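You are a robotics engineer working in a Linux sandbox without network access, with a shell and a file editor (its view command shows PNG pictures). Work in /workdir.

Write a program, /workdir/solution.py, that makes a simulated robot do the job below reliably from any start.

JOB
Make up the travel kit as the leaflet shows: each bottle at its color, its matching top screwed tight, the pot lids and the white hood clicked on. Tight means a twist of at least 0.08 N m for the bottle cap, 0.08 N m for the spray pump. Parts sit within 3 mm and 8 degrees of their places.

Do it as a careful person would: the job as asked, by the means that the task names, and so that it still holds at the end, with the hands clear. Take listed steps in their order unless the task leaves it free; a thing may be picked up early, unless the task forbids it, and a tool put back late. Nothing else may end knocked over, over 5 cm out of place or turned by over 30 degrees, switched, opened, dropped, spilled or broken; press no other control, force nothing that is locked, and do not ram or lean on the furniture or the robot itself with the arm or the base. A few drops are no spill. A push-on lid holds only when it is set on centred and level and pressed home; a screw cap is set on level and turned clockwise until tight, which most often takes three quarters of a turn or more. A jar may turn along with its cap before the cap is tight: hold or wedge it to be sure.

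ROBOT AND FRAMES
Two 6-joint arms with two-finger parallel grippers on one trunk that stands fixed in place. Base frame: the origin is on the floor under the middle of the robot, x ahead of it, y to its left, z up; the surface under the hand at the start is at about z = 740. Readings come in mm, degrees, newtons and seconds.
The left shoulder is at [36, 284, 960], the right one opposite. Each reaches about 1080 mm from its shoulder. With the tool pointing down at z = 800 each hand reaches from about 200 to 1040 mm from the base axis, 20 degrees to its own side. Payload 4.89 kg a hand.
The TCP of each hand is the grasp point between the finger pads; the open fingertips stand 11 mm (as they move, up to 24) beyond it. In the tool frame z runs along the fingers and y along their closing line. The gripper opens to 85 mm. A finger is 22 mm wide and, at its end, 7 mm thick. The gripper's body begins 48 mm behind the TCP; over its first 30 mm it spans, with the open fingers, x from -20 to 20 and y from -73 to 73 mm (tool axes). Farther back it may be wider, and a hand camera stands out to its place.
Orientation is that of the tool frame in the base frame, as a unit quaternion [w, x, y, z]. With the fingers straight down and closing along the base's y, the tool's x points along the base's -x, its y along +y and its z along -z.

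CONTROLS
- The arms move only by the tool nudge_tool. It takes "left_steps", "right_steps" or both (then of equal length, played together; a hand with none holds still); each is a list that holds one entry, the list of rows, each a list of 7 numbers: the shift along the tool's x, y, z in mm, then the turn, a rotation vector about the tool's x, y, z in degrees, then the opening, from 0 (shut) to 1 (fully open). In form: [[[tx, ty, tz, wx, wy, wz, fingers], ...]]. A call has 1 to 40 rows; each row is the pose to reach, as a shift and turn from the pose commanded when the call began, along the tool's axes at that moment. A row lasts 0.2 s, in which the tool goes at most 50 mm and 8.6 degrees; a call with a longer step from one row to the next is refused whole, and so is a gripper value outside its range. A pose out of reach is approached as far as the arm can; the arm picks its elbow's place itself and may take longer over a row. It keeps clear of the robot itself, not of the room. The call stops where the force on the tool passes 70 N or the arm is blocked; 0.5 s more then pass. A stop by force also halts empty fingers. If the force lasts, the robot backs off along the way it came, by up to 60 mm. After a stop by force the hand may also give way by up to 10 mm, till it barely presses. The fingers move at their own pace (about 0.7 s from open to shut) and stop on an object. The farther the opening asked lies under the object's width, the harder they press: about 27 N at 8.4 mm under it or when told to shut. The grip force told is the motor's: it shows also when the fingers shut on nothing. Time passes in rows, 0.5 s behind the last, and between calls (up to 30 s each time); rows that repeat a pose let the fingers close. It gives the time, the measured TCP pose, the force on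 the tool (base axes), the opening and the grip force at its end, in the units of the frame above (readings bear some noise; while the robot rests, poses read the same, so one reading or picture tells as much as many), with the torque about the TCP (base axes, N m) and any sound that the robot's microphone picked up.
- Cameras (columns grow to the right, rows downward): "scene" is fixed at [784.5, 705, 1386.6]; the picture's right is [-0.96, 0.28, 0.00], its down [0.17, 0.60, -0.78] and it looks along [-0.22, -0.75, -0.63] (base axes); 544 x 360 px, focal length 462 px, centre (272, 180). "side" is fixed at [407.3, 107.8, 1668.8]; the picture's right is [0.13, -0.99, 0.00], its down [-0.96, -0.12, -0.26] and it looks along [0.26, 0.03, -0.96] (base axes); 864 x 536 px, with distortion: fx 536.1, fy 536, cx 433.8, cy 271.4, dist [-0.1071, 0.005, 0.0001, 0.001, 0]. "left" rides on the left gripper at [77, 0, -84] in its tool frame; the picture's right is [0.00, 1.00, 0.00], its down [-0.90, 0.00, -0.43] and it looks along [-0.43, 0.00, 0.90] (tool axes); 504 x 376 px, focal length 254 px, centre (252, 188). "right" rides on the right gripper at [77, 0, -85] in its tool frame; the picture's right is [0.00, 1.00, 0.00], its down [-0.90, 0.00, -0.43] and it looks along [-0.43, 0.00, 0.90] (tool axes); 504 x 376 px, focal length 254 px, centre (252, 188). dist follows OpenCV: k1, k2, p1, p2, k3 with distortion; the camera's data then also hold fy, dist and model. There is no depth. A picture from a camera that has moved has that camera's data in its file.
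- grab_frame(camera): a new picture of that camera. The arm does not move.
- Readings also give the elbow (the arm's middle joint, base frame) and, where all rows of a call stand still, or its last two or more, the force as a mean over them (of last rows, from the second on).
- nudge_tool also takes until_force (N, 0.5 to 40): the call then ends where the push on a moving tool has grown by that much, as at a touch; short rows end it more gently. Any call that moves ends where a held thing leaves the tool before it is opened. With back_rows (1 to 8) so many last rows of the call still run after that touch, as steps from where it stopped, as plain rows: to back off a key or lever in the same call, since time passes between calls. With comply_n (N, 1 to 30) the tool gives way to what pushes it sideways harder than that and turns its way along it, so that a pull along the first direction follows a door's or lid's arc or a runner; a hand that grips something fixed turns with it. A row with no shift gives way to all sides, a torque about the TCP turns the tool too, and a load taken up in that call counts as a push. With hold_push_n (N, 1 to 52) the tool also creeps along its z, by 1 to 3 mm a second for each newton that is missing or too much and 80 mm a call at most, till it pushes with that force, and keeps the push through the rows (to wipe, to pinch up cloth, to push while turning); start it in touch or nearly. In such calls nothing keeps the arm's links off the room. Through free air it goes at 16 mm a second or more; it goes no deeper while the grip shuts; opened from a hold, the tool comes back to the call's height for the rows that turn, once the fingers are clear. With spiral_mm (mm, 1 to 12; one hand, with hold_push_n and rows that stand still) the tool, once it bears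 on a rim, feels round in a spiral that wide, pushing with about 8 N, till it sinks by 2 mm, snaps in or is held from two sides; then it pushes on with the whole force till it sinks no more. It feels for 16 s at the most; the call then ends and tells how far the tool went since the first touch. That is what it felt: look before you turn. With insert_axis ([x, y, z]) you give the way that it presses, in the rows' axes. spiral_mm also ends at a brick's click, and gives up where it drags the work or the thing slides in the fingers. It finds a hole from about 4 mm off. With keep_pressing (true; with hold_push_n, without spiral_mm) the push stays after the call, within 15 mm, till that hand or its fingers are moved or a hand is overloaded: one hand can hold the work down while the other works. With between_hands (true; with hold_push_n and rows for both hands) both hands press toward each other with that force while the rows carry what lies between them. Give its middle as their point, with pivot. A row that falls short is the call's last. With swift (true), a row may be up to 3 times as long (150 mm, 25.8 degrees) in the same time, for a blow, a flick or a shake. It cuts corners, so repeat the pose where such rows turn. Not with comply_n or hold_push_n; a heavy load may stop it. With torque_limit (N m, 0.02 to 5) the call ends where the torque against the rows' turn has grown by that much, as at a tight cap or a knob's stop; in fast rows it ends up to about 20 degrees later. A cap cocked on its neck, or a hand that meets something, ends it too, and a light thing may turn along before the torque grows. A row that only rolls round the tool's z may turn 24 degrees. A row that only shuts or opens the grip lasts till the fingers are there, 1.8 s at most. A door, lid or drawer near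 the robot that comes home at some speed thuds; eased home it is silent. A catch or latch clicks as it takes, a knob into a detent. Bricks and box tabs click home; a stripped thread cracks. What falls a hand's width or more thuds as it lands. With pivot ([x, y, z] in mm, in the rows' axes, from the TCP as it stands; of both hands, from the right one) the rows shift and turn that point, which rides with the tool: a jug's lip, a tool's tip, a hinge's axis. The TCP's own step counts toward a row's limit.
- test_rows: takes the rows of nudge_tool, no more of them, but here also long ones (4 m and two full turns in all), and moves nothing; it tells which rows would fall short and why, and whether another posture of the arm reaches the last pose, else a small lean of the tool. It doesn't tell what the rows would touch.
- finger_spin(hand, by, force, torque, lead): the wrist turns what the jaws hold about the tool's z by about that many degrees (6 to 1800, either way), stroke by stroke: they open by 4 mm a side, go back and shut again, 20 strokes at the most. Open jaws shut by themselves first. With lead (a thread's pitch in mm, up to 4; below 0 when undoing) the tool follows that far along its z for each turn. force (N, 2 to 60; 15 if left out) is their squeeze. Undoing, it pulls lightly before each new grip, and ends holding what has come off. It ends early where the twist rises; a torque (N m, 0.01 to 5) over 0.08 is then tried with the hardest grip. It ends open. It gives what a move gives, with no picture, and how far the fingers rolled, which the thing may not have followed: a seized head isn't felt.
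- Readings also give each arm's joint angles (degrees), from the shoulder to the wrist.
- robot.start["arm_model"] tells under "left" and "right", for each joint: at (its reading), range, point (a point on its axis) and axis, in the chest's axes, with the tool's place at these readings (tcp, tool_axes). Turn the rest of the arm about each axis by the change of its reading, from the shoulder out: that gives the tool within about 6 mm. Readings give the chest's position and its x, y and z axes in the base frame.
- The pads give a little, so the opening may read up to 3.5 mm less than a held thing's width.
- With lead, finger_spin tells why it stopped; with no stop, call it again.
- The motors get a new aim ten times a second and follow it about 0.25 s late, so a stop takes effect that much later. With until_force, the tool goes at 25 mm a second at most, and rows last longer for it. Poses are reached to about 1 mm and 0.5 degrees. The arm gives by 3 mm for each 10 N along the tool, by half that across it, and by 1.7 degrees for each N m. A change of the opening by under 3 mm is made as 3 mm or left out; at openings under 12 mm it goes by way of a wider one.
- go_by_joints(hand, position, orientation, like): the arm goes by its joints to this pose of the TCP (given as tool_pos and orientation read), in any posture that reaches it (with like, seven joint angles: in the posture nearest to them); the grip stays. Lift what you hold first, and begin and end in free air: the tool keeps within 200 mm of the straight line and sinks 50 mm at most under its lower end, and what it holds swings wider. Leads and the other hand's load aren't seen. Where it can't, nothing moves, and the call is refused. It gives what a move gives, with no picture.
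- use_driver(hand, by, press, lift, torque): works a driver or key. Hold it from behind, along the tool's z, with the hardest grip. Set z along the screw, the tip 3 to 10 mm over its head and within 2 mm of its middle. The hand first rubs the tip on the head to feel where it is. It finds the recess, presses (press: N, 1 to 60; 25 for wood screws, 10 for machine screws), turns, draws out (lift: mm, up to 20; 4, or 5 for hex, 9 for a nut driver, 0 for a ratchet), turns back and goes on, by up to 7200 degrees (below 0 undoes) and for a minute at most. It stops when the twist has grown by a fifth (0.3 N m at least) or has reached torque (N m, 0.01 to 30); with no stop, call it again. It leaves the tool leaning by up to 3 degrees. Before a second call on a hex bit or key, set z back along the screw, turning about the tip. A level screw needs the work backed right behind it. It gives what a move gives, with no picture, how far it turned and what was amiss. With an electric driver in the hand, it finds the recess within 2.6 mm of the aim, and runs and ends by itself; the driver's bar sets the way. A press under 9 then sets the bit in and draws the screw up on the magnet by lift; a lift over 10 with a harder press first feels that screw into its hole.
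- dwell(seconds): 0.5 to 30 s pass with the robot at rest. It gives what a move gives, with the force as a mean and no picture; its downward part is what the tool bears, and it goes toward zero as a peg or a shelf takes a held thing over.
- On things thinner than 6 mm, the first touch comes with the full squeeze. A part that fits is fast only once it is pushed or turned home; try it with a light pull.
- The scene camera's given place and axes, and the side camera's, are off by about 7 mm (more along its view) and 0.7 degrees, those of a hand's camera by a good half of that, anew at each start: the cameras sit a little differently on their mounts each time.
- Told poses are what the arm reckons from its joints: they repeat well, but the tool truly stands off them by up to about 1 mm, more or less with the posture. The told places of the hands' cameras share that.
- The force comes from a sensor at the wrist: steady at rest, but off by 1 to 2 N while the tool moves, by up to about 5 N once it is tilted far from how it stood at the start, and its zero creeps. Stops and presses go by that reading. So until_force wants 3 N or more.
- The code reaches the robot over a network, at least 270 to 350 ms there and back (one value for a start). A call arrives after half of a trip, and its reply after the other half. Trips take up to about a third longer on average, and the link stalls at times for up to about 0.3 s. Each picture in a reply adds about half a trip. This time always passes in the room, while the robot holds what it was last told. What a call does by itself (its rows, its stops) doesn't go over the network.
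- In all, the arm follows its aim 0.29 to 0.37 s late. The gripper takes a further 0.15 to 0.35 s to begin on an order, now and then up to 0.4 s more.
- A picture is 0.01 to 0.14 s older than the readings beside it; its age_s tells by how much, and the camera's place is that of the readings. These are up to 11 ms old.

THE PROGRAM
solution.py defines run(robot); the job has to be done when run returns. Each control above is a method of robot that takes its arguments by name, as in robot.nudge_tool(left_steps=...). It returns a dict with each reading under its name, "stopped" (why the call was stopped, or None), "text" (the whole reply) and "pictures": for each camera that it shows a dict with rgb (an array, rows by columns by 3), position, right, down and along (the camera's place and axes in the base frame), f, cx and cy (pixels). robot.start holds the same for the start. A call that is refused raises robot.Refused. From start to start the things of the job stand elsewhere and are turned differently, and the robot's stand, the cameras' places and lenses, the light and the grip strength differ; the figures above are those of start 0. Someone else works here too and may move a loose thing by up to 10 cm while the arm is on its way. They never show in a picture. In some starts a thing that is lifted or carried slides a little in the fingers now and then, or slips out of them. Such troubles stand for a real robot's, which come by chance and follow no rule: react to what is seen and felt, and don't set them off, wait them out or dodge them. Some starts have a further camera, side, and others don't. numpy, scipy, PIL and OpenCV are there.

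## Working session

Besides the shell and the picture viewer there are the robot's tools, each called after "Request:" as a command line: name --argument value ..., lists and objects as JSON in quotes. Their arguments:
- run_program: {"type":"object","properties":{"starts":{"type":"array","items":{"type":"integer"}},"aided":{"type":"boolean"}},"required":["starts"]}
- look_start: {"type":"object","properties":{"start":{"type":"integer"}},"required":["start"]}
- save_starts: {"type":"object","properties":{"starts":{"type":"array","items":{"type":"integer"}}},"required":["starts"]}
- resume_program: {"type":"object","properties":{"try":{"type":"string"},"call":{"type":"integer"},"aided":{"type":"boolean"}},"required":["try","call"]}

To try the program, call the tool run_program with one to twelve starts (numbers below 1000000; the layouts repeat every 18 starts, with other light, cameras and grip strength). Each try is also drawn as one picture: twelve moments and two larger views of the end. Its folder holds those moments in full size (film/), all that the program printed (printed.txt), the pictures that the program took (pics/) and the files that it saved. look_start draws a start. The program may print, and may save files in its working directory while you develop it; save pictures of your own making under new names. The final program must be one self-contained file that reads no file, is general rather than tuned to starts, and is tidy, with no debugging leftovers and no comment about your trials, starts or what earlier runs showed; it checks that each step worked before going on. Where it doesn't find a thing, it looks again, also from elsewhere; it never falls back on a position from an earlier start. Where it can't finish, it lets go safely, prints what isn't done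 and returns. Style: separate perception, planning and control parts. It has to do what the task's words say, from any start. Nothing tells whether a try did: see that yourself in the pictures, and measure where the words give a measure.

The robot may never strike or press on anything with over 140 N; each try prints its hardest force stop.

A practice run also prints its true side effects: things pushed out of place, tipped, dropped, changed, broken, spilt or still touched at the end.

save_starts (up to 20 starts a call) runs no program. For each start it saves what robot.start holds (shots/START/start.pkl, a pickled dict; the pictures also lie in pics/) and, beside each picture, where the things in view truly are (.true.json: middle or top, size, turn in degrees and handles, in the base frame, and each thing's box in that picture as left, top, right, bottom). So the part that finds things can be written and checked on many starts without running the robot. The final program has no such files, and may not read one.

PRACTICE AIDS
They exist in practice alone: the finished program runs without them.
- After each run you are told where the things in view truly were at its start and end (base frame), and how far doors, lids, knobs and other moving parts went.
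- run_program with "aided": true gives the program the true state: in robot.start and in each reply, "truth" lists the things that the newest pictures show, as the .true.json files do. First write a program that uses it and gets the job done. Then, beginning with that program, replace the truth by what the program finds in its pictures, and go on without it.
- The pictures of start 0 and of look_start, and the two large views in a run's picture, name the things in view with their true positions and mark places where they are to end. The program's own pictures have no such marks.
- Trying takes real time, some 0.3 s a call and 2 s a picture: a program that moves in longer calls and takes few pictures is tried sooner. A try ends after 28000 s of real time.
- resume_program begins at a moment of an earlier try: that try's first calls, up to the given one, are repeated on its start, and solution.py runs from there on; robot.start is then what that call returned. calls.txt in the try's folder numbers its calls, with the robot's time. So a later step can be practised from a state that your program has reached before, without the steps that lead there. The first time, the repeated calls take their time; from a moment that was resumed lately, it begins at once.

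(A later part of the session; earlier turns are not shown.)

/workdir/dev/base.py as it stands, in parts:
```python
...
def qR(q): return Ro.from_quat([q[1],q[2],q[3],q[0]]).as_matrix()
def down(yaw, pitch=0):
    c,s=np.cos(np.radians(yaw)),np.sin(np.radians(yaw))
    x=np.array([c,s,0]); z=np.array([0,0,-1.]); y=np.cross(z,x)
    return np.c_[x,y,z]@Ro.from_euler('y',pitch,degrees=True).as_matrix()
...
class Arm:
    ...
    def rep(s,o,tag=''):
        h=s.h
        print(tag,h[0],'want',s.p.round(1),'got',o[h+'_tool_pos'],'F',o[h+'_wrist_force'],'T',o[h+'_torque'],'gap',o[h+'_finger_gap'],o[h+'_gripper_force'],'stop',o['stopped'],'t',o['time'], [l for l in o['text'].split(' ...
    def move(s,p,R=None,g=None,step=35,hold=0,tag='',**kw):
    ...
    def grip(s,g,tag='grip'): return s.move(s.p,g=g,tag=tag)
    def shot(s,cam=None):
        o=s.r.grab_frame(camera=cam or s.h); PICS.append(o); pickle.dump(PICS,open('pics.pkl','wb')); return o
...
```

Request:
run_program --starts '[0]'

```text
start 0: the program ran to its end; ended at 57 s after 36 calls; force stops 0; side effects: none; picture: runs/004_start0/film.png
truly, at the start (base frame, mm): square shampoo bottle middle [862.0, 121.0, 779.0], turned 35.0 degrees; square lotion bottle middle [717.0, 163.0, 779.0], turned -59.0 degrees; square spray bottle middle [789.0, 64.0, 779.0], turned -79.0 degrees; little pot middle [773.0, 253.0, 753.0], turned -65.0 degrees; little pot middle [567.0, 43.0, 753.0], turned -25.0 degrees; little funnel middle [544.0, 120.0, 762.0], turned -131.0 degrees; bottle cap middle [622.0, -139.0, 748.0], turned -104.0 degrees; bottle cap middle [575.0, -83.0, 748.0], turned -58.0 degrees; spray pump middle [619.0, 137.0, 753.0], turned -151.0 degrees; pump hood middle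 [508.0, -16.0, 752.0], turned -100.0 degrees; pot lid middle [499.0, 70.0, 746.0], turned 73.0 degrees; pot lid middle [425.0, -3.0, 746.0], turned 73.0 degrees; travel kit leaflet middle [823.0, -145.0, 873.0], turned -135.0 degrees; kit caddy middle [684.0, -6.0, 754.0], turned -135.0 degrees
truly, at the end (base frame, mm): square shampoo bottle middle [862.0, 121.0, 779.0], turned 35.0 degrees; square lotion bottle middle [717.0, 163.0, 779.0], turned -59.0 degrees; square spray bottle middle [789.0, 64.0, 779.0], turned -79.0 degrees; little pot middle [773.0, 253.0, 753.0], turned -65.0 degrees; little pot middle [567.0, 43.0, 753.0], turned -25.0 degrees; little funnel middle [544.0, 120.0, 762.0], turned -131.0 degrees; bottle cap middle [622.0, -139.0, 748.0], turned -104.0 degrees; bottle cap middle [575.0, -83.0, 748.0], turned -58.0 degrees; spray pump middle [619.0, 137.0, 753.0], turned -151.0 degrees; pump hood middle [508.0, -16.0, 752.0], turned -100.0 degrees; pot lid middle [499.0, 70.0, 746.0], turned 73.0 degrees; pot lid middle [425.0, -3.0, 746.0], turned 73.0 degrees; kit caddy middle [684.0, -6.0, 754.0], turned -135.0 degrees; travel kit leaflet middle [823.0, -145.0, 873.0], turned -135.0 degrees
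 None t 13.8 []
grip l want [ 450.  100. 1000.] got [449.7, 99.8, 999.8] F [0.1, 0.5, -0.5] T [-0.07, 0.02, 0.02] gap 33.6 0.0 stop None t 16.0 []
grip l want [ 450.  100. 1000.] got [449.7, 99.8, 999.8] F [0.3, 0.5, -0.2] T [-0.07, 0.05, 0.03] gap 0.0 21.7 stop None t 17.9 []
 l want [ 450.  100. 1000.] got [449.9, 99.8, 1000.1] F [0.8, 0.1, 0.1] T [-0.02, 0.12, 0.0] gap 33.9 0.1 stop None t 22.2 []
 r want [ 450. -400. 1150.] got [450.3, -400.1, 1150.2] F [0.1, 0.2, -1.1] T [-0.05, -0.01, 0.0] gap 85.0 0.1 stop None t 26.8 []
 l want [577.9 100.1 900. ] got [577.8, 100.3, 900.5] F [0.0, -0.4, -2.9] T [-0.1, -0.16, 0.0] gap 84.7 0.0 stop None t 29.4 []
 l want [577.9 100.1 830. ] got [578.2, 100.3, 830.0] F [0.1, -1.0, -2.6] T [-0.02, -0.17, 0.03] gap 84.7 0.0 stop None t 30.7 []
 l want [577.9 100.1 900. ] got [578.2, 100.5, 900.0] F [-0.6, -0.7, -3.4] T [-0.09, -0.28, 0.04] gap 84.7 0.1 stop None t 32.4 []
 l want [712.3 149.6 900. ] got [711.9, 149.7, 900.1] F [-0.3, -0.8, -2.6] T [-0.04, -0.23, 0.03] gap 84.7 0.2 stop None t 34.3 []
 l want [712.3 149.6 850. ] got [712.3, 149.9, 850.0] F [-0.3, -0.6, -2.2] T [-0.04, -0.19, 0.03] gap 84.7 0.1 stop None t 35.6 []
 l want [712.3 149.6 900. ] got [712.2, 149.9, 899.8] F [-0.1, -0.1, -3.2] T [-0.15, -0.21, -0.02] gap 84.7 0.1 stop None t 37.4 []
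 l want [493.1  15.2 900. ] got [493.3, 15.5, 900.2] F [0.7, 0.1, -2.7] T [-0.14, -0.1, -0.06] gap 84.7 0.0 stop None t 40.0 []
 l want [493.1  15.2 810. ] got [493.5, 15.0, 809.7] F [-0.2, -0.7, -3.1] T [-0.08, -0.23, 0.04] gap 84.7 0.0 stop None t 41.5 []
 l want [493.1  15.2 900. ] got [493.2, 15.3, 899.7] F [-0.1, -0.3, -3.2] T [-0.15, -0.21, -0.01] gap 84.7 0.2 stop None t 43.5 []
 l want [768.9 234.4 900. ] got [768.8, 234.8, 900.4] F [-0.3, -0.7, -2.6] T [-0.05, -0.21, 0.03] gap 84.7 0.1 stop None t 46.7 []
 l want [768.9 234.4 810. ] got [769.3, 234.5, 810.4] F [-0.6, -0.6, -2.7] T [-0.07, -0.25, 0.06] gap 84.7 0.1 stop None t 48.2 []
 l want [768.9 234.4 900. ] got [769.0, 234.7, 900.2] F [0.7, -0.8, -3.1] T [-0.08, -0.13, -0.05] gap 84.7 0.1 stop None t 50.2 []
 l want [ 592.1 -112.1  900. ] got [592.0, -112.4, 899.8] F [-0.2, -0.4, -2.2] T [-0.03, -0.11, 0.0] gap 84.7 0.0 stop None t 53.5 []
 l want [ 592.1 -112.1  830. ] got [591.9, -112.1, 829.9] F [-0.5, -0.6, -1.7] T [0.01, -0.16, 0.04] gap 84.7 0.0 stop None t 54.9 []
 l want [ 592.1 -112.1  900. ] got [592.2, -112.4, 900.2] F [0.4, -0.4, -1.7] T [0.0, -0.05, -0.03] gap 84.7 0.1 stop None t 56.7 []
```

```bash
cd /workdir; cat > dev/mont.py <<'E'
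import cv2, numpy as np, glob, sys
def mont(ims, out, cols=2, sc=1.5):
    ims=[cv2.resize(i,None,fx=sc,fy=sc,interpolation=cv2.INTER_CUBIC if sc>1 else cv2.INTER_AREA) for i in ims]
    H=max(i.shape[0] for i in ims); W=max(i.shape[1] for i in ims)
    ims=[cv2.copyMakeBorder(i,0,H-i.shape[0],0,W-i.shape[1],cv2.BORDER_CONSTANT) for i in ims]
    while len(ims)%cols: ims.append(ims[0]*0)
    cv2.imwrite(out,np.vstack([np.hstack(ims[i:i+cols]) for i in range(0,len(ims),cols)]))
if __name__=='__main__':
    d=sys.argv[1]; fs=[f for f in sorted(glob.glob(d+'/pics/*.png')) if '/000_' not in f]
    sel=eval('np.array(fs)['+sys.argv[2]+']'); print(len(fs),[s.split('/')[-1] for s in sel])
    g=float(sys.argv[6]) if len(sys.argv)>6 else 1
    mont([(255*(cv2.imread(str(f))/255)**g).astype(np.uint8) for f in sel],sys.argv[3],int(sys.argv[4]),float(sys.argv[5]))
E
python3 dev/mont.py runs/004_start0 :7 tmp/m0.png 3 1.1 0.7; python3 dev/mont.py runs/004_start0 7: tmp/m1.png 2 1.6
```

```text
12 ['006_right.png', '009_right.png', '011_right.png', '013_right.png', '014_left.png', '017_right.png', '018_left.png']
12 ['023_left.png', '028_left.png', '033_left.png', '038_left.png', '043_left.png']
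```

View /workdir/tmp/m0.png

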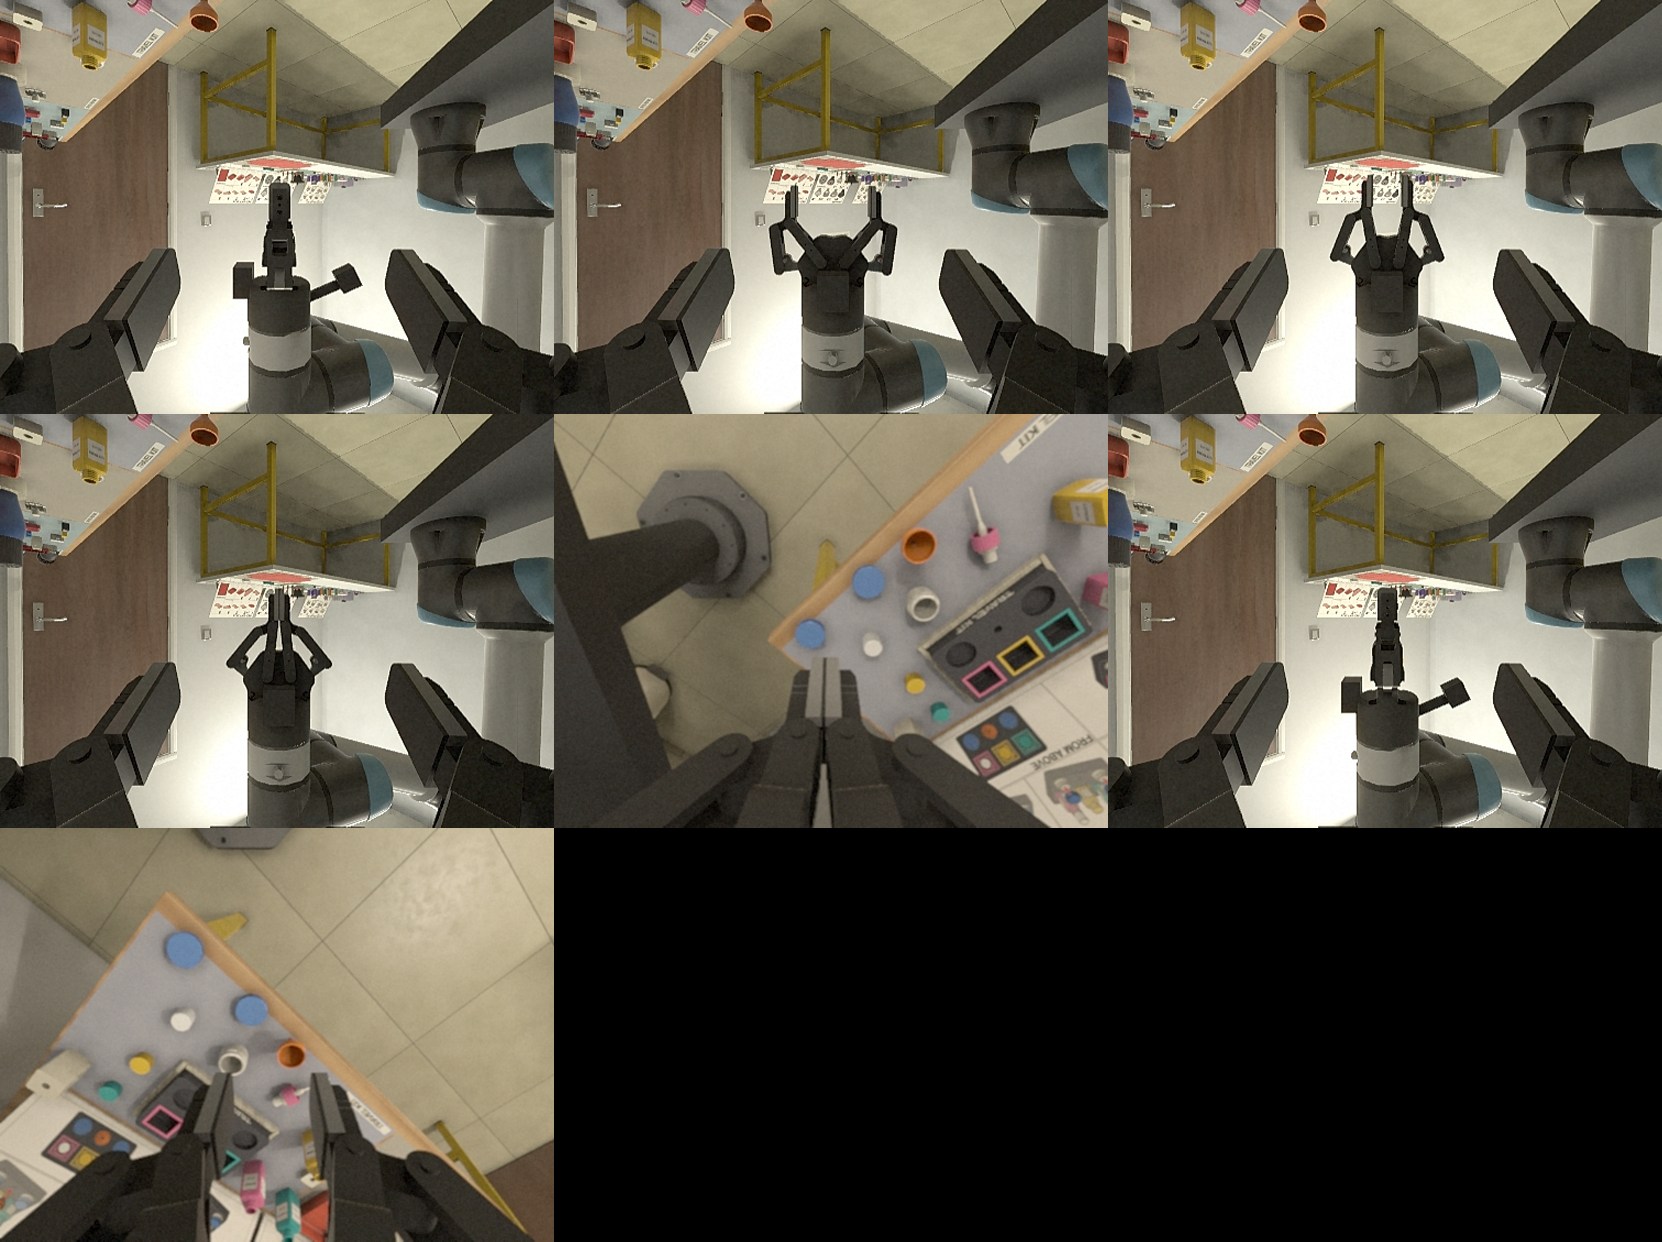

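View /workdir/tmp/m1.png

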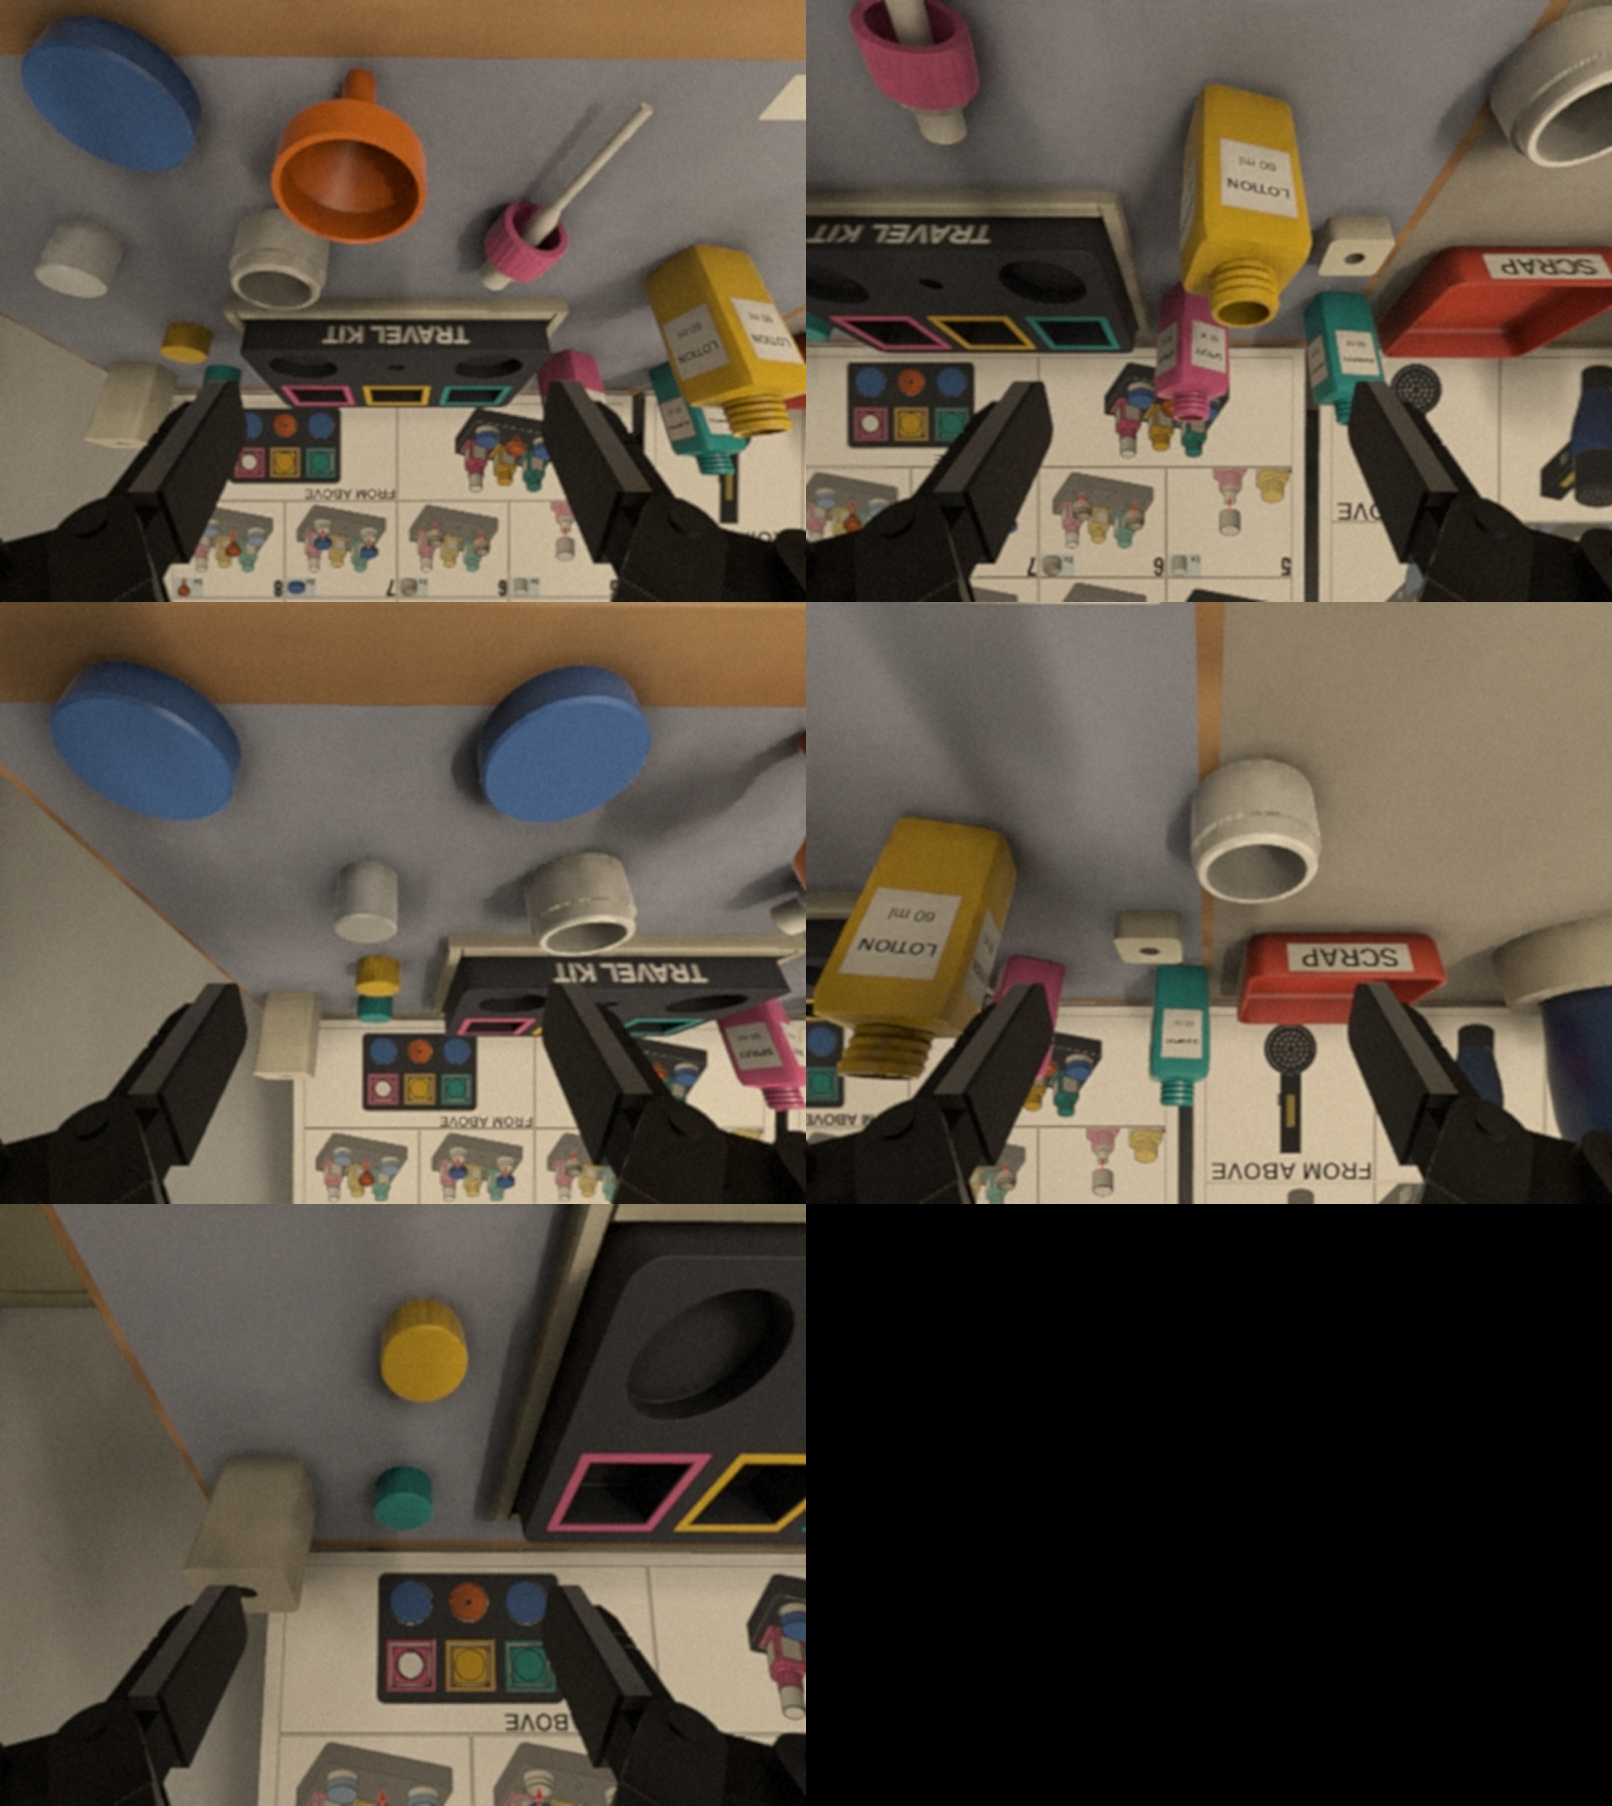

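```bash
cd /workdir; cat > dev/m1.py <<'E'
import pickle, numpy as np, cv2, sys
sys.path.insert(0,'dev')
from base import qR
from mont import mont
P=pickle.load(open('runs/004_start0/pics.pkl','rb'))
def proj(c,X):
    d=X-c['position']; 
    return np.stack([c['cx']+c['f']*(d@c['right'])/(d@c['along']), c['cy']+c['f']*(d@c['down'])/(d@c['along'])],-1)
outs=[]
for i,ax in [(0,0),(1,1),(2,1),(3,1)]:
    o=P[i]; c=o['pictures']['right']; p=np.array(o['left_tool_pos']); R=qR(o['left_orientation'])
    s=2.6; a,b=np.meshgrid(np.arange(-120,120,1/s),np.arange(-200,40,1/s))
    X=p+a[...,None]*R[:,ax]+b[...,None]*R[:,2]
    q=proj(c,X).astype(np.float32)
    im=cv2.remap(c['rgb'][...,::-1].copy(),q[...,0],q[...,1],cv2.INTER_CUBIC)
    im=(255*(im/255)**.6).astype(np.uint8)
    for k in range(-120,120,20):
        cv2.line(im,(int((k+120)*s),0),(int((k+120)*s),999),(0,200,0) if k else (0,0,255),1); cv2.putText(im,str(k),(int((k+120)*s),12),0,.4,(0,0,255))
    for k in range(-200,40,20):
        cv2.line(im,(0,int((k+200)*s)),(999,int((k+200)*s)),(0,200,0) if k else (0,0,255),1); cv2.putText(im,str(k),(0,int((k+200)*s)),0,.4,(0,0,255))
    outs.append(im)
mont(outs,'tmp/a.png',2,1)
E
python3 dev/m1.py
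```

```text
Traceback (most recent call last):
  File "/workdir/dev/m1.py", line 11, in <module>
    o=P[i]; c=o['pictures']['right']; p=np.array(o['left_tool_pos']); R=qR(o['left_orientation'])
                                                 ~^^^^^^^^^^^^^^^^^
KeyError: 'left_tool_pos'
```

View /workdir/tmp/a.png

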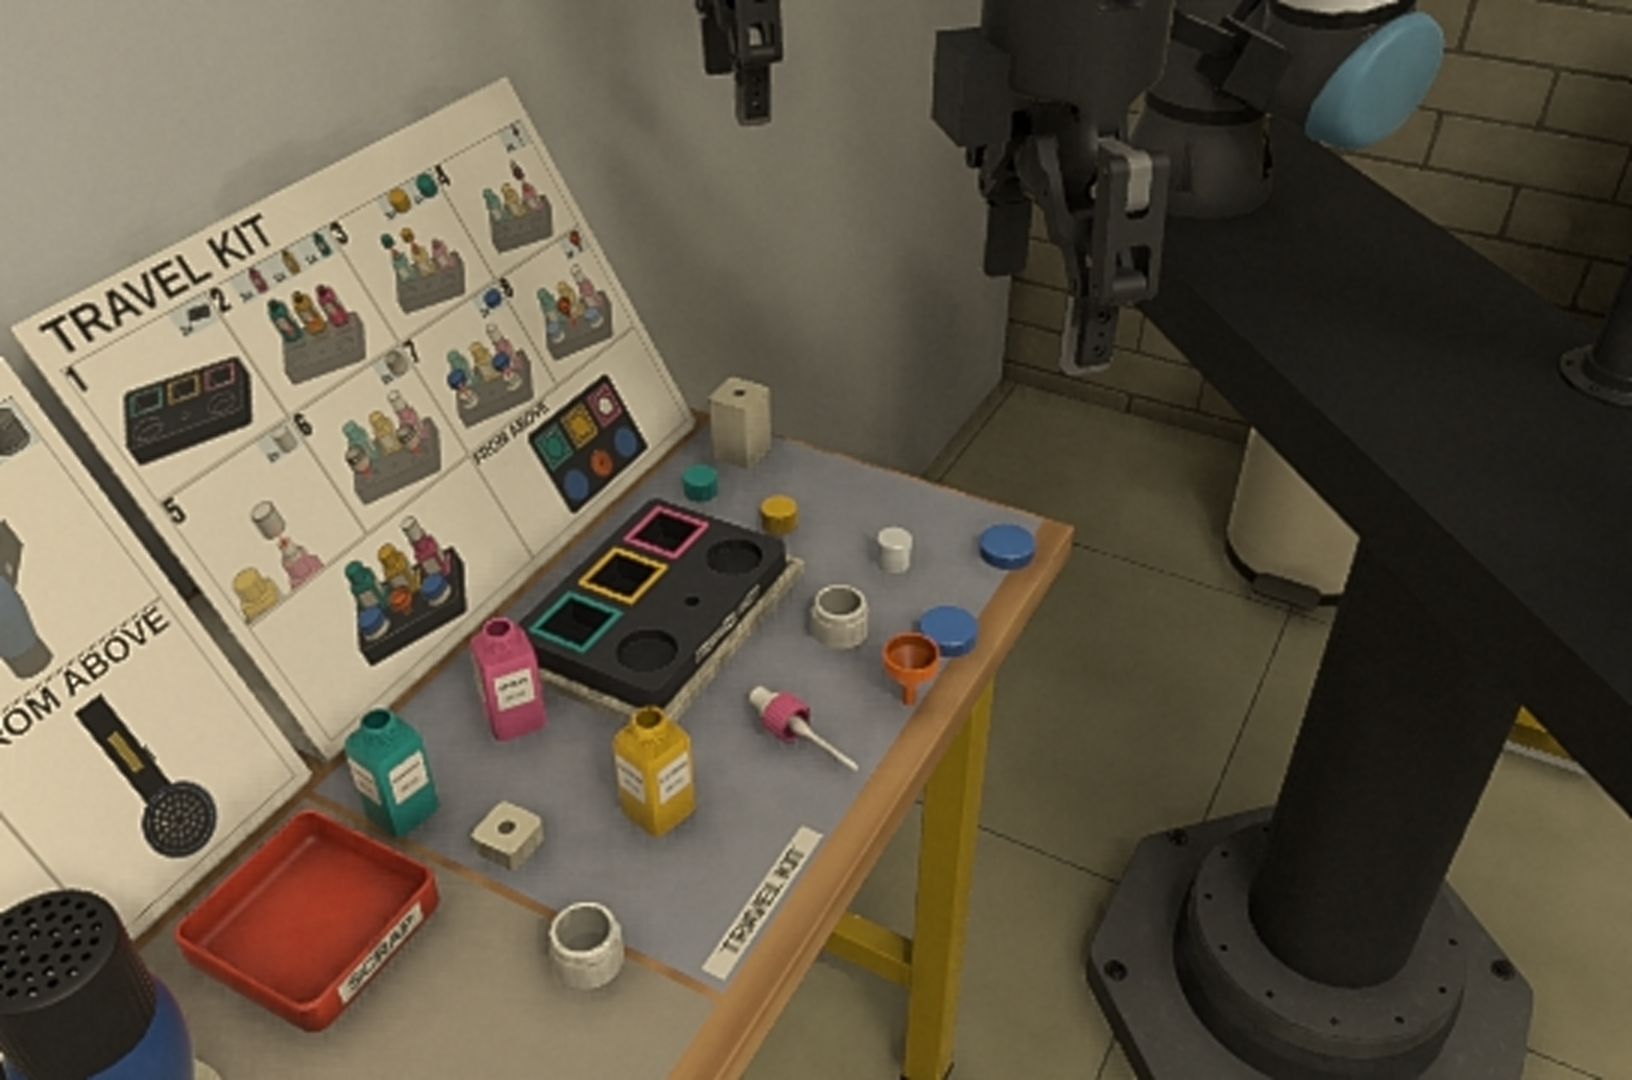

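```bash
cd /workdir; sed -i 's/from base import qR/from base import qR,down/; s/p=np.array(o\[.left_tool_pos.\]); R=qR(o\[.left_orientation.\])/p=np.array([450,100,1000.]); R=down(180 if i==0 else 90)/' dev/m1.py; echo "print({k:v for k,v in P[0].items() if k!='pictures'})" >> dev/m1.py; python3 dev/m1.py
```

```text
{'stopped': None, 'text': 'taken', 'taken': ''}
```

View /workdir/tmp/a.png

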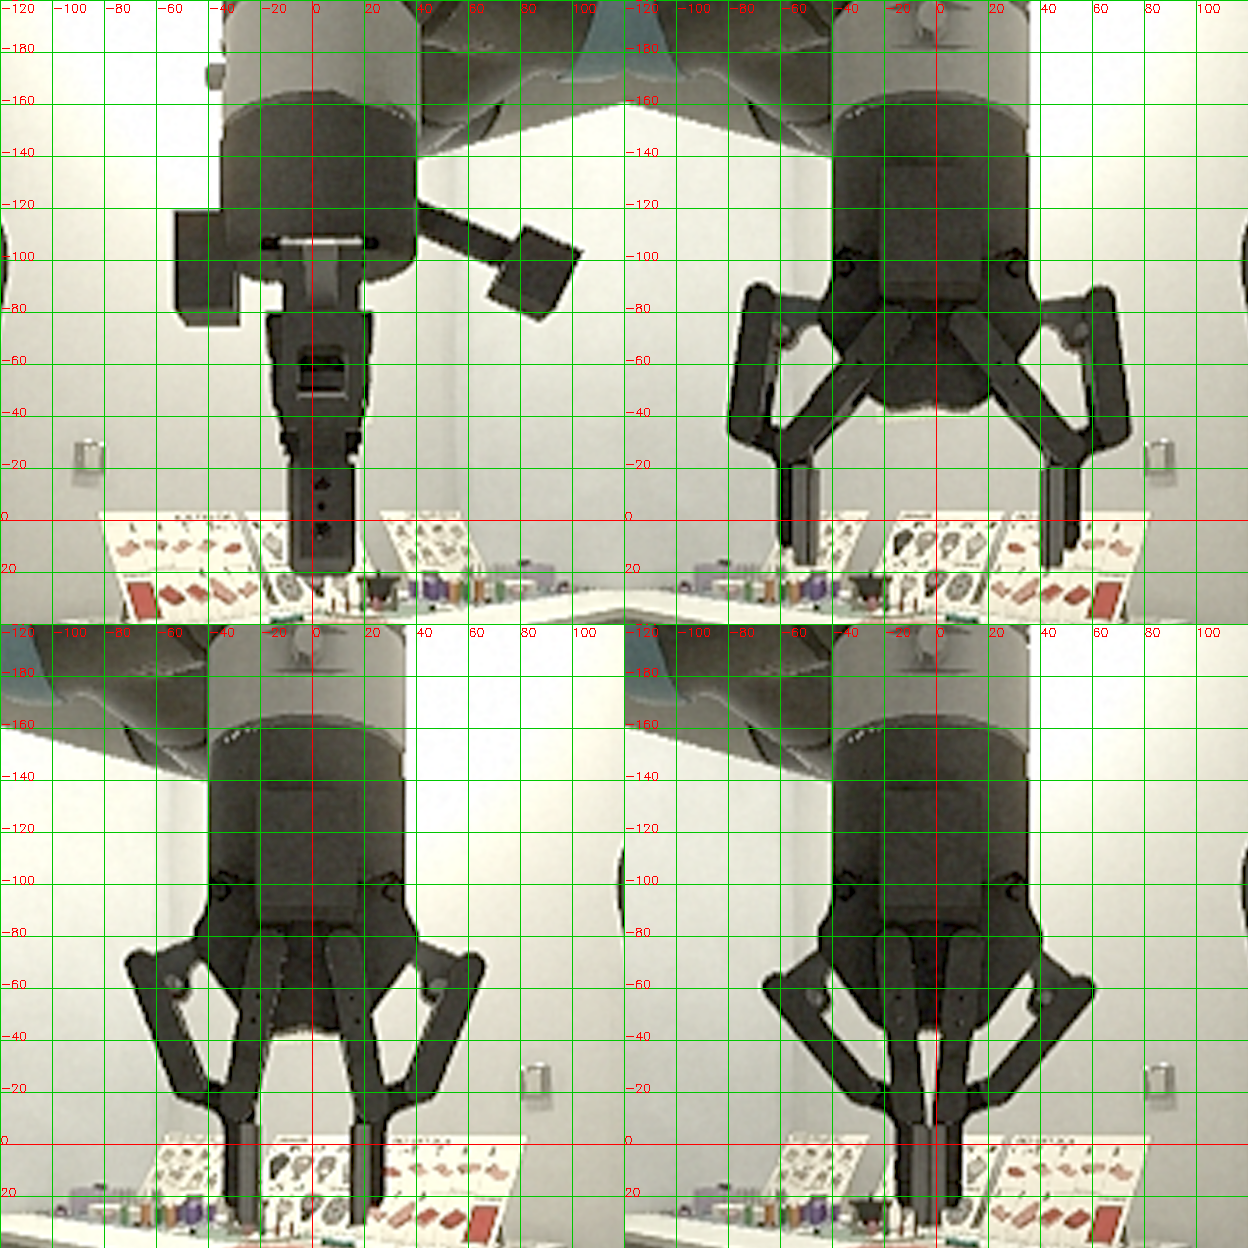

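```bash
cd /workdir; cat > dev/m2.py <<'E'
import pickle, numpy as np, cv2, sys
sys.path.insert(0,'dev')
from mont import mont
from scipy.spatial.transform import Rotation as Ro
from scipy.optimize import least_squares
from scipy.ndimage import map_coordinates
P=[o['pictures']['left'] for o in pickle.load(open('runs/003_start0/pics.pkl','rb'))]
P2=[o['pictures']['left'] for o in pickle.load(open('runs/004_start0/pics.pkl','rb')) if 'left' in o['pictures']]
def cam(c,m):
    R=np.c_[c['right'],c['down'],c['along']]
    return c['position']+R@m[:3], R@Ro.from_rotvec(m[3:6],degrees=True).as_matrix()
def proj(c,m,X):
    p,R=cam(c,m); d=(X-p)@R
    return np.stack([c['cx']+m[6]+c['f']*d[...,0]/d[...,2], c['cy']+m[7]+c['f']*d[...,1]/d[...,2]],-1)
def W(g,uv):
    a=np.radians(g[3]); u=np.array([np.cos(a),np.sin(a),0]); v=np.array([np.sin(a),-np.cos(a),0])
    return g[:3]+uv[...,:1]*u+uv[...,1:2]*v
def pts(g):
    s,h=g[4:6]; A=[];N=[]
    for k in (-1,0,1):
        for n in [(1,0),(-1,0),(0,1),(0,-1)]:
            n=np.array(n); t=np.array([-n[1],n[0]])
            for q in np.linspace(-14,14,6): A.append(np.array([k*s,0])+h*n+q*t); N.append(n)
    return np.array(A),np.array(N)
g=np.array([684+28/2**.5,-6-28/2**.5,768,45,54,20.5]); m=np.zeros(8)
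views=[P[i] for i in (0,1,2,3,4,5,6,8)]+[P2[0]]
if __name__=='__main__':
  for it,rng in enumerate([6,4.5,4,4]):
    obs=[]
    A,N=pts(g)
    for c in views:
        ts=np.linspace(-rng,rng,41)
        q=proj(c,m,W(g,A[:,None]+ts[None,:,None]*N[:,None]))
        lin=(c['rgb']/255.)
        im=lin.max(2)-lin.min(2)
        pr=map_coordinates(im,[q[...,1],q[...,0]],order=1)
        mx=pr.max(1,keepdims=True); w=np.clip(pr-0.4*mx,0,None)
        t=(w*ts).sum(1)/(w.sum(1)+1e-9); ok=(mx[:,0]>.1)&(w[:,0]==0)&(w[:,-1]==0)
        q0=proj(c,m,W(g,A+t[:,None]*N)); T=np.c_[-N[:,1],N[:,0]]
        d=proj(c,m,W(g,A+t[:,None]*N+T))-q0; n=np.c_[d[:,1],-d[:,0]]; n/=np.linalg.norm(n,axis=1)[:,None]
        obs.append((q0,n,ok))
    def res(x):
        g=x[:6]; m=x[6:14]; A,N=pts(g)
        return np.concatenate([((proj(c,m,W(g,A))-q0)*n).sum(1)[ok] for c,(q0,n,ok) in zip(views,obs)]+[m[:3]/4*.3,m[3:6]/.4*.3,(m[6:]+.5)*100])
    r=least_squares(res,np.r_[g,m],loss='soft_l1',f_scale=.3); g=r.x[:6]; m=r.x[6:]
    print(g.round(2),m.round(2),np.median(abs(r.fun)),len(r.fun))
  for c,(q0,n,ok) in zip(views,obs): e=((proj(c,m,W(g,pts(g)[0]))-q0)*n).sum(1)[ok]; print(ok.sum(),e.std().round(2))
  pickle.dump((g,m),open('tmp/cal0.pkl','wb'))
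  outs=[]
  for c in (P[8],P[7]):
    s=7; a,b=np.meshgrid(np.arange(-100,100,1/s),np.arange(-100,40,1/s))
    q=proj(c,m,W(g,np.stack([a,b],-1))).astype(np.float32)
    im=cv2.remap(c['rgb'][...,::-1].copy(),q[...,0],q[...,1],cv2.INTER_CUBIC); im=(255*(im/255)**.5).astype(np.uint8)
    for k in range(-100,100,10):
        cv2.line(im,(int((k+100)*s),0),(int((k+100)*s),9999),(0,160,0) if k else (0,0,255),1); cv2.putText(im,str(k),(int((k+100)*s),12),0,.4,(0,0,255))
        cv2.line(im,(0,int((k+100)*s)),(9999,int((k+100)*s)),(0,160,0) if k else (0,0,255),1); cv2.putText(im,str(k),(0,int((k+100)*s)),0,.4,(0,0,255))
    outs.append(im)
  mont(outs[:1],'tmp/a.png',1,1)
E
python3 dev/m2.py
```

```text
[702.26 -24.9  768.03  45.04  54.04  20.21] [ 2.14 -1.1   5.31 -0.05  0.25 -0.12 -0.5  -0.5 ] 0.06818915174049002 251
[702.11 -24.46 767.63  44.99  54.    20.23] [ 2.54 -1.43  5.3   0.01  0.18 -0.09 -0.5  -0.5 ] 0.07819710750739091 630
[702.25 -24.24 767.56  44.99  54.    20.23] [ 2.78 -1.54  5.28  0.    0.18 -0.09 -0.5  -0.5 ] 0.07427317851966034 600
[702.37 -24.07 767.52  44.99  54.01  20.23] [ 2.97 -1.59  5.28  0.    0.19 -0.09 -0.5  -0.5 ] 0.07396457587794965 599
60 0.11
72 0.08
72 0.13
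72 0.15
72 0.09
72 0.12
72 0.16
72 0.1
27 0.05
```

View /workdir/tmp/a.png

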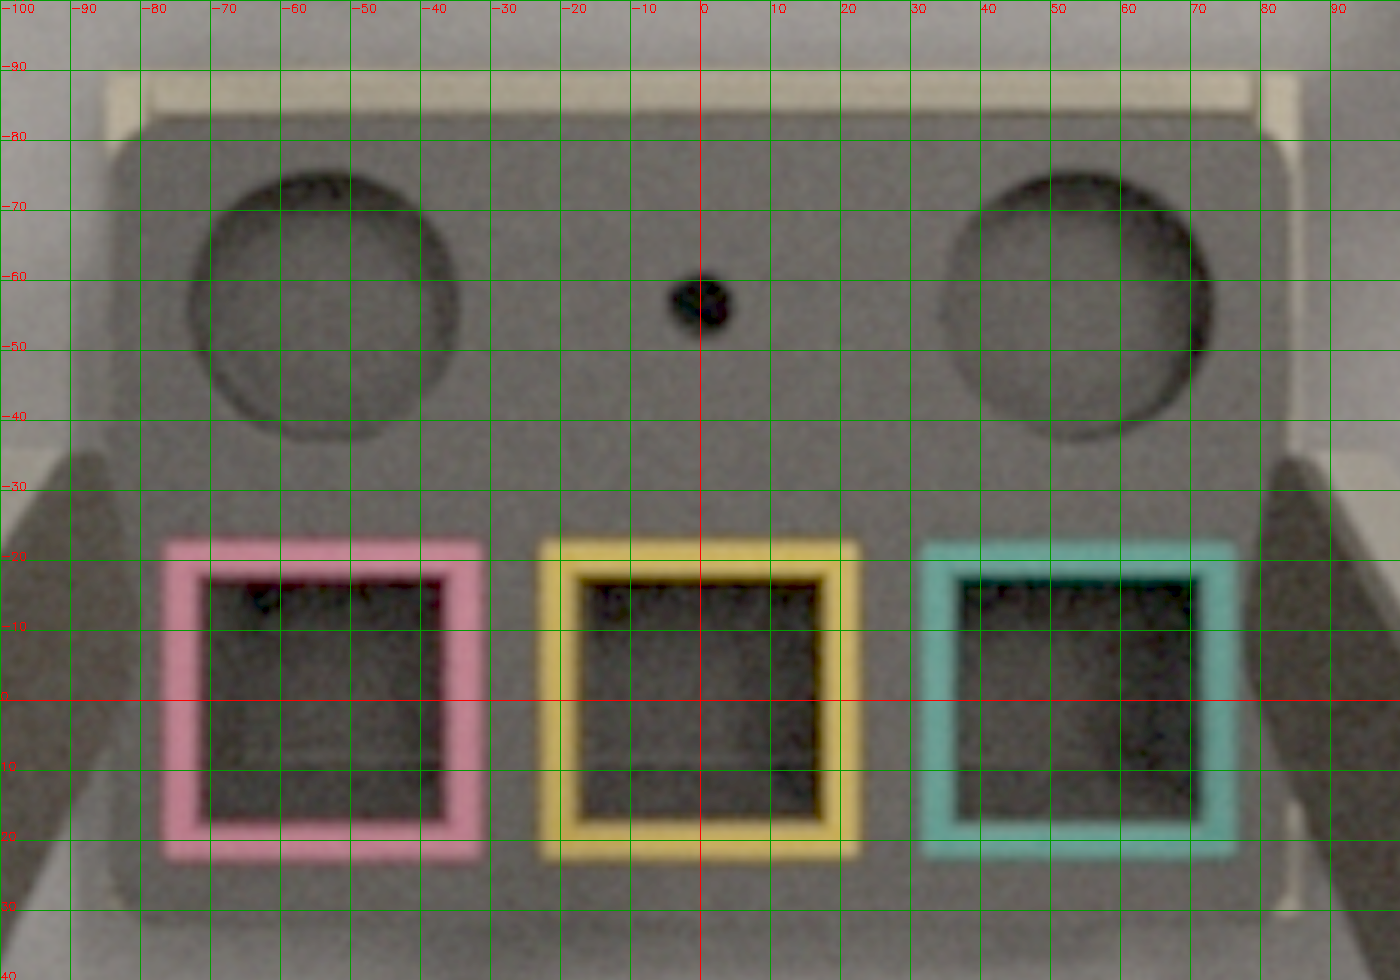

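```bash
cd /workdir; cat > dev/e3.py <<'E'
ROW=np.array([702.4,-24.3,740.])
def run(robot):
    L=Arm(robot,'left'); R=Arm(robot,'right')
    R.move([450,-400,1100])
    for (x,y,yaw),k,py in [((789,64,191),-1,225),((717,163,211),0,225),((862,121,215),1,225)]:
        L.move([x,y,880],down(yaw),g=.6)
        L.move([x,y,740+65],step=20); L.grip(0); L.move([x,y,850]); L.shot()
        t=ROW+u*54*k
        L.move(t+z*150,down(py),step=25)
        L.move(t+z*100)
        L.move(t+z*60,until_force=6,step=5,tag='INSERT')
        L.grip(.52)
        L.move(t+z*150)
    for (x,y),k in [((575,-83),0),((622,-139),1)]:
        L.move([x,y,890],down(135),g=.5)
        L.move([x,y,740+26],step=20); L.grip(0); L.move([x,y,890]); L.shot()
        t=ROW+u*54*k
        L.move(t+z*150,step=25); L.shot()
        L.move(t+z*115)
        L.move(t+z*85,until_force=4,step=3,tag='SET'); L.shot()
        for i in range(2):
            o=robot.finger_spin(hand='left',by=720,force=20,torque=.12,lead=3)
            L.rep(o,'SPIN'); print(o['text'])
            if 'twist' in o['text']: break
        L.p=np.array(o['left_tool_pos']); L.R=qR(o['left_orientation']); L.g=o['left_finger_gap']/85
        L.shot()
        L.move(t+z*150,down(135)); L.shot()
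E
cat dev/base.py dev/e3.py > solution.py
```

```text
(no output)
```

Request:
run_program --starts '[0]' --aided true

```text
start 0: the program ran to its end; ended at 211 s after 59 calls; force stops 1, the hardest at 70 N; side effects: none; picture: runs/005_start0/film.png
truly, at the start (base frame, mm): square shampoo bottle middle [862.0, 121.0, 779.0], turned 35.0 degrees; square lotion bottle middle [717.0, 163.0, 779.0], turned -59.0 degrees; square spray bottle middle [789.0, 64.0, 779.0], turned -79.0 degrees; little pot middle [773.0, 253.0, 753.0], turned -65.0 degrees; little pot middle [567.0, 43.0, 753.0], turned -25.0 degrees; little funnel middle [544.0, 120.0, 762.0], turned -131.0 degrees; bottle cap middle [622.0, -139.0, 748.0], turned -104.0 degrees; bottle cap middle [575.0, -83.0, 748.0], turned -58.0 degrees; spray pump middle [619.0, 137.0, 753.0], turned -151.0 degrees; pump hood middle [508.0, -16.0, 752.0], turned -100.0 degrees; pot lid middle [499.0, 70.0, 746.0], turned 73.0 degrees; pot lid middle [425.0, -3.0, 746.0], turned 73.0 degrees; travel kit leaflet middle [823.0, -145.0, 873.0], turned -135.0 degrees; kit caddy middle [684.0, -6.0, 754.0], turned -135.0 degrees
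truly, at the end (base frame, mm): square shampoo bottle middle [740.0, 14.0, 785.0], turned 45.0 degrees; square lotion bottle middle [701.0, -24.0, 785.0], turned -44.0 degrees; square spray bottle middle [664.0, -62.0, 785.0], turned -45.0 degrees; little pot middle [773.0, 253.0, 753.0], turned -65.0 degrees; little pot middle [567.0, 43.0, 753.0], turned -25.0 degrees; little funnel middle [544.0, 120.0, 762.0], turned -131.0 degrees; bottle cap middle [740.0, 14.0, 821.0], turned -88.0 degrees; bottle cap middle [701.0, -24.0, 821.0], turned -58.0 degrees; spray pump middle [619.0, 137.0, 753.0], turned -151.0 degrees; pump hood middle [508.0, -16.0, 752.0], turned -100.0 degrees; pot lid middle [499.0, 70.0, 746.0], turned 73.0 degrees; pot lid middle [425.0, -3.0, 746.0], turned 73.0 degrees; kit caddy middle [684.0, -6.0, 754.0], turned -136.0 degrees; travel kit leaflet middle [823.0, -145.0, 873.0], turned -135.0 degrees; scrap tray middle [912.0, 194.0, 753.0], turned -135.0 degrees; filter cap middle [983.0, 307.0, 884.0], turned -70.0 degrees
0.2, -0.4] T [-0.02, -0.01, 0.01] gap 26.9 27.0 stop None t 140.1 ['stops so far: 1, the hardest at 70 N']
 l want [ 622. -139.  890.] got [622.0, -139.3, 889.7] F [-0.2, 0.1, 0.0] T [-0.01, -0.04, 0.0] gap 26.9 26.7 stop None t 141.8 ['stops so far: 1, the hardest at 70 N']
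 l want [740.6  13.9 890. ] got [740.7, 13.1, 890.1] F [0.0, 0.0, 0.4] T [0.0, -0.02, 0.01] gap 25.9 27.1 stop None t 144.9 ['stops so far: 1, the hardest at 70 N']
 l want [740.6  13.9 855. ] got [740.9, 13.2, 855.4] F [-0.3, 0.5, 2.4] T [0.03, 0.14, 0.03] gap 25.9 26.8 stop None t 146.7 ['stops so far: 1, the hardest at 70 N']
SET l want [740.6  13.9 825. ] got [740.9, 13.4, 855.5] F [0.1, 0.6, 1.7] T [-0.05, 0.05, 0.03] gap 25.9 27.3 stop stopped in row 3 (left hand): the force on the tool changed by as much as was asked; the commanded pose now lies on the row's line, as far along as the tool got t 148.0 ['stops so far: 1, the hardest at 70 N', "stopped in row 3 (left hand): the force on the tool changed by as much as was asked; the commanded pose now lies on the row's line, as far along as the tool got"]
SPIN l want [740.9  13.4 855.5] got [740.6, 13.3, 850.9] F [1.1, -0.5, -0.2] T [0.06, 0.15, 0.01] gap 39.2 0.1 stop the twist at the wrist rose to the torque asked for t 208.5 ['stops so far: 1, the hardest at 70 N', 'fingers rolled: 672.0', 'strokes: 7', 'stopped: the twist at the wrist rose to the torque asked for']
time: 208.5
left_tool_pos: [740.6, 13.3, 850.9]
left_orientation: [-0.006, 0.388, 0.921, -0.003]
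left_wrist_force: [1.1, -0.5, -0.2]
left_mean force: [1.01, -0.41, -0.34]
left_torque: [0.06, 0.15, 0.01]
left_finger_gap: 39.2
left_gripper_force: 0.1
left_joint angles: [21.0, 48.9, 0.0, 62.9, 111.0, 89.7, -24.7]
left_elbow: [356.1, 298.9, 1239.1]
right_tool_pos: [450.4, -399.9, 1100.2]
right_orientation: [0.0, 0.0, 1.0, 0.0]
right_wrist_force: [-0.2, -0.1, -0.6]
right_mean force: [-0.25, -0.22, -0.6]
right_torque: [0.02, -0.04, 0.01]
right_finger_gap: 85.0
right_gripper_force: 0.0
right_joint angles: [-17.1, -17.0, 0.0, 110.5, 93.6, 90.0, -17.1]
right_elbow: [-57.0, -377.1, 1365.8]
chest position: [-0.1, 0.1, 959.8]
chest axes: [[1.0, 0.0, 0.0], [0.0, 1.0, 0.0], [0.0, 0.0, 1.0]]
stops so far: 1, the hardest at 70 N
fingers rolled: 672.0
strokes: 7
stopped: the twist at the wrist rose to the torque asked for
 l want [740.6  13.9 890. ] got [740.5, 13.7, 890.2] F [1.2, 0.1, 0.3] T [-0.02, 0.17, 0.01] gap 39.2 0.0 stop None t 210.3 ['stops so far: 1, the hardest at 70 N']
```

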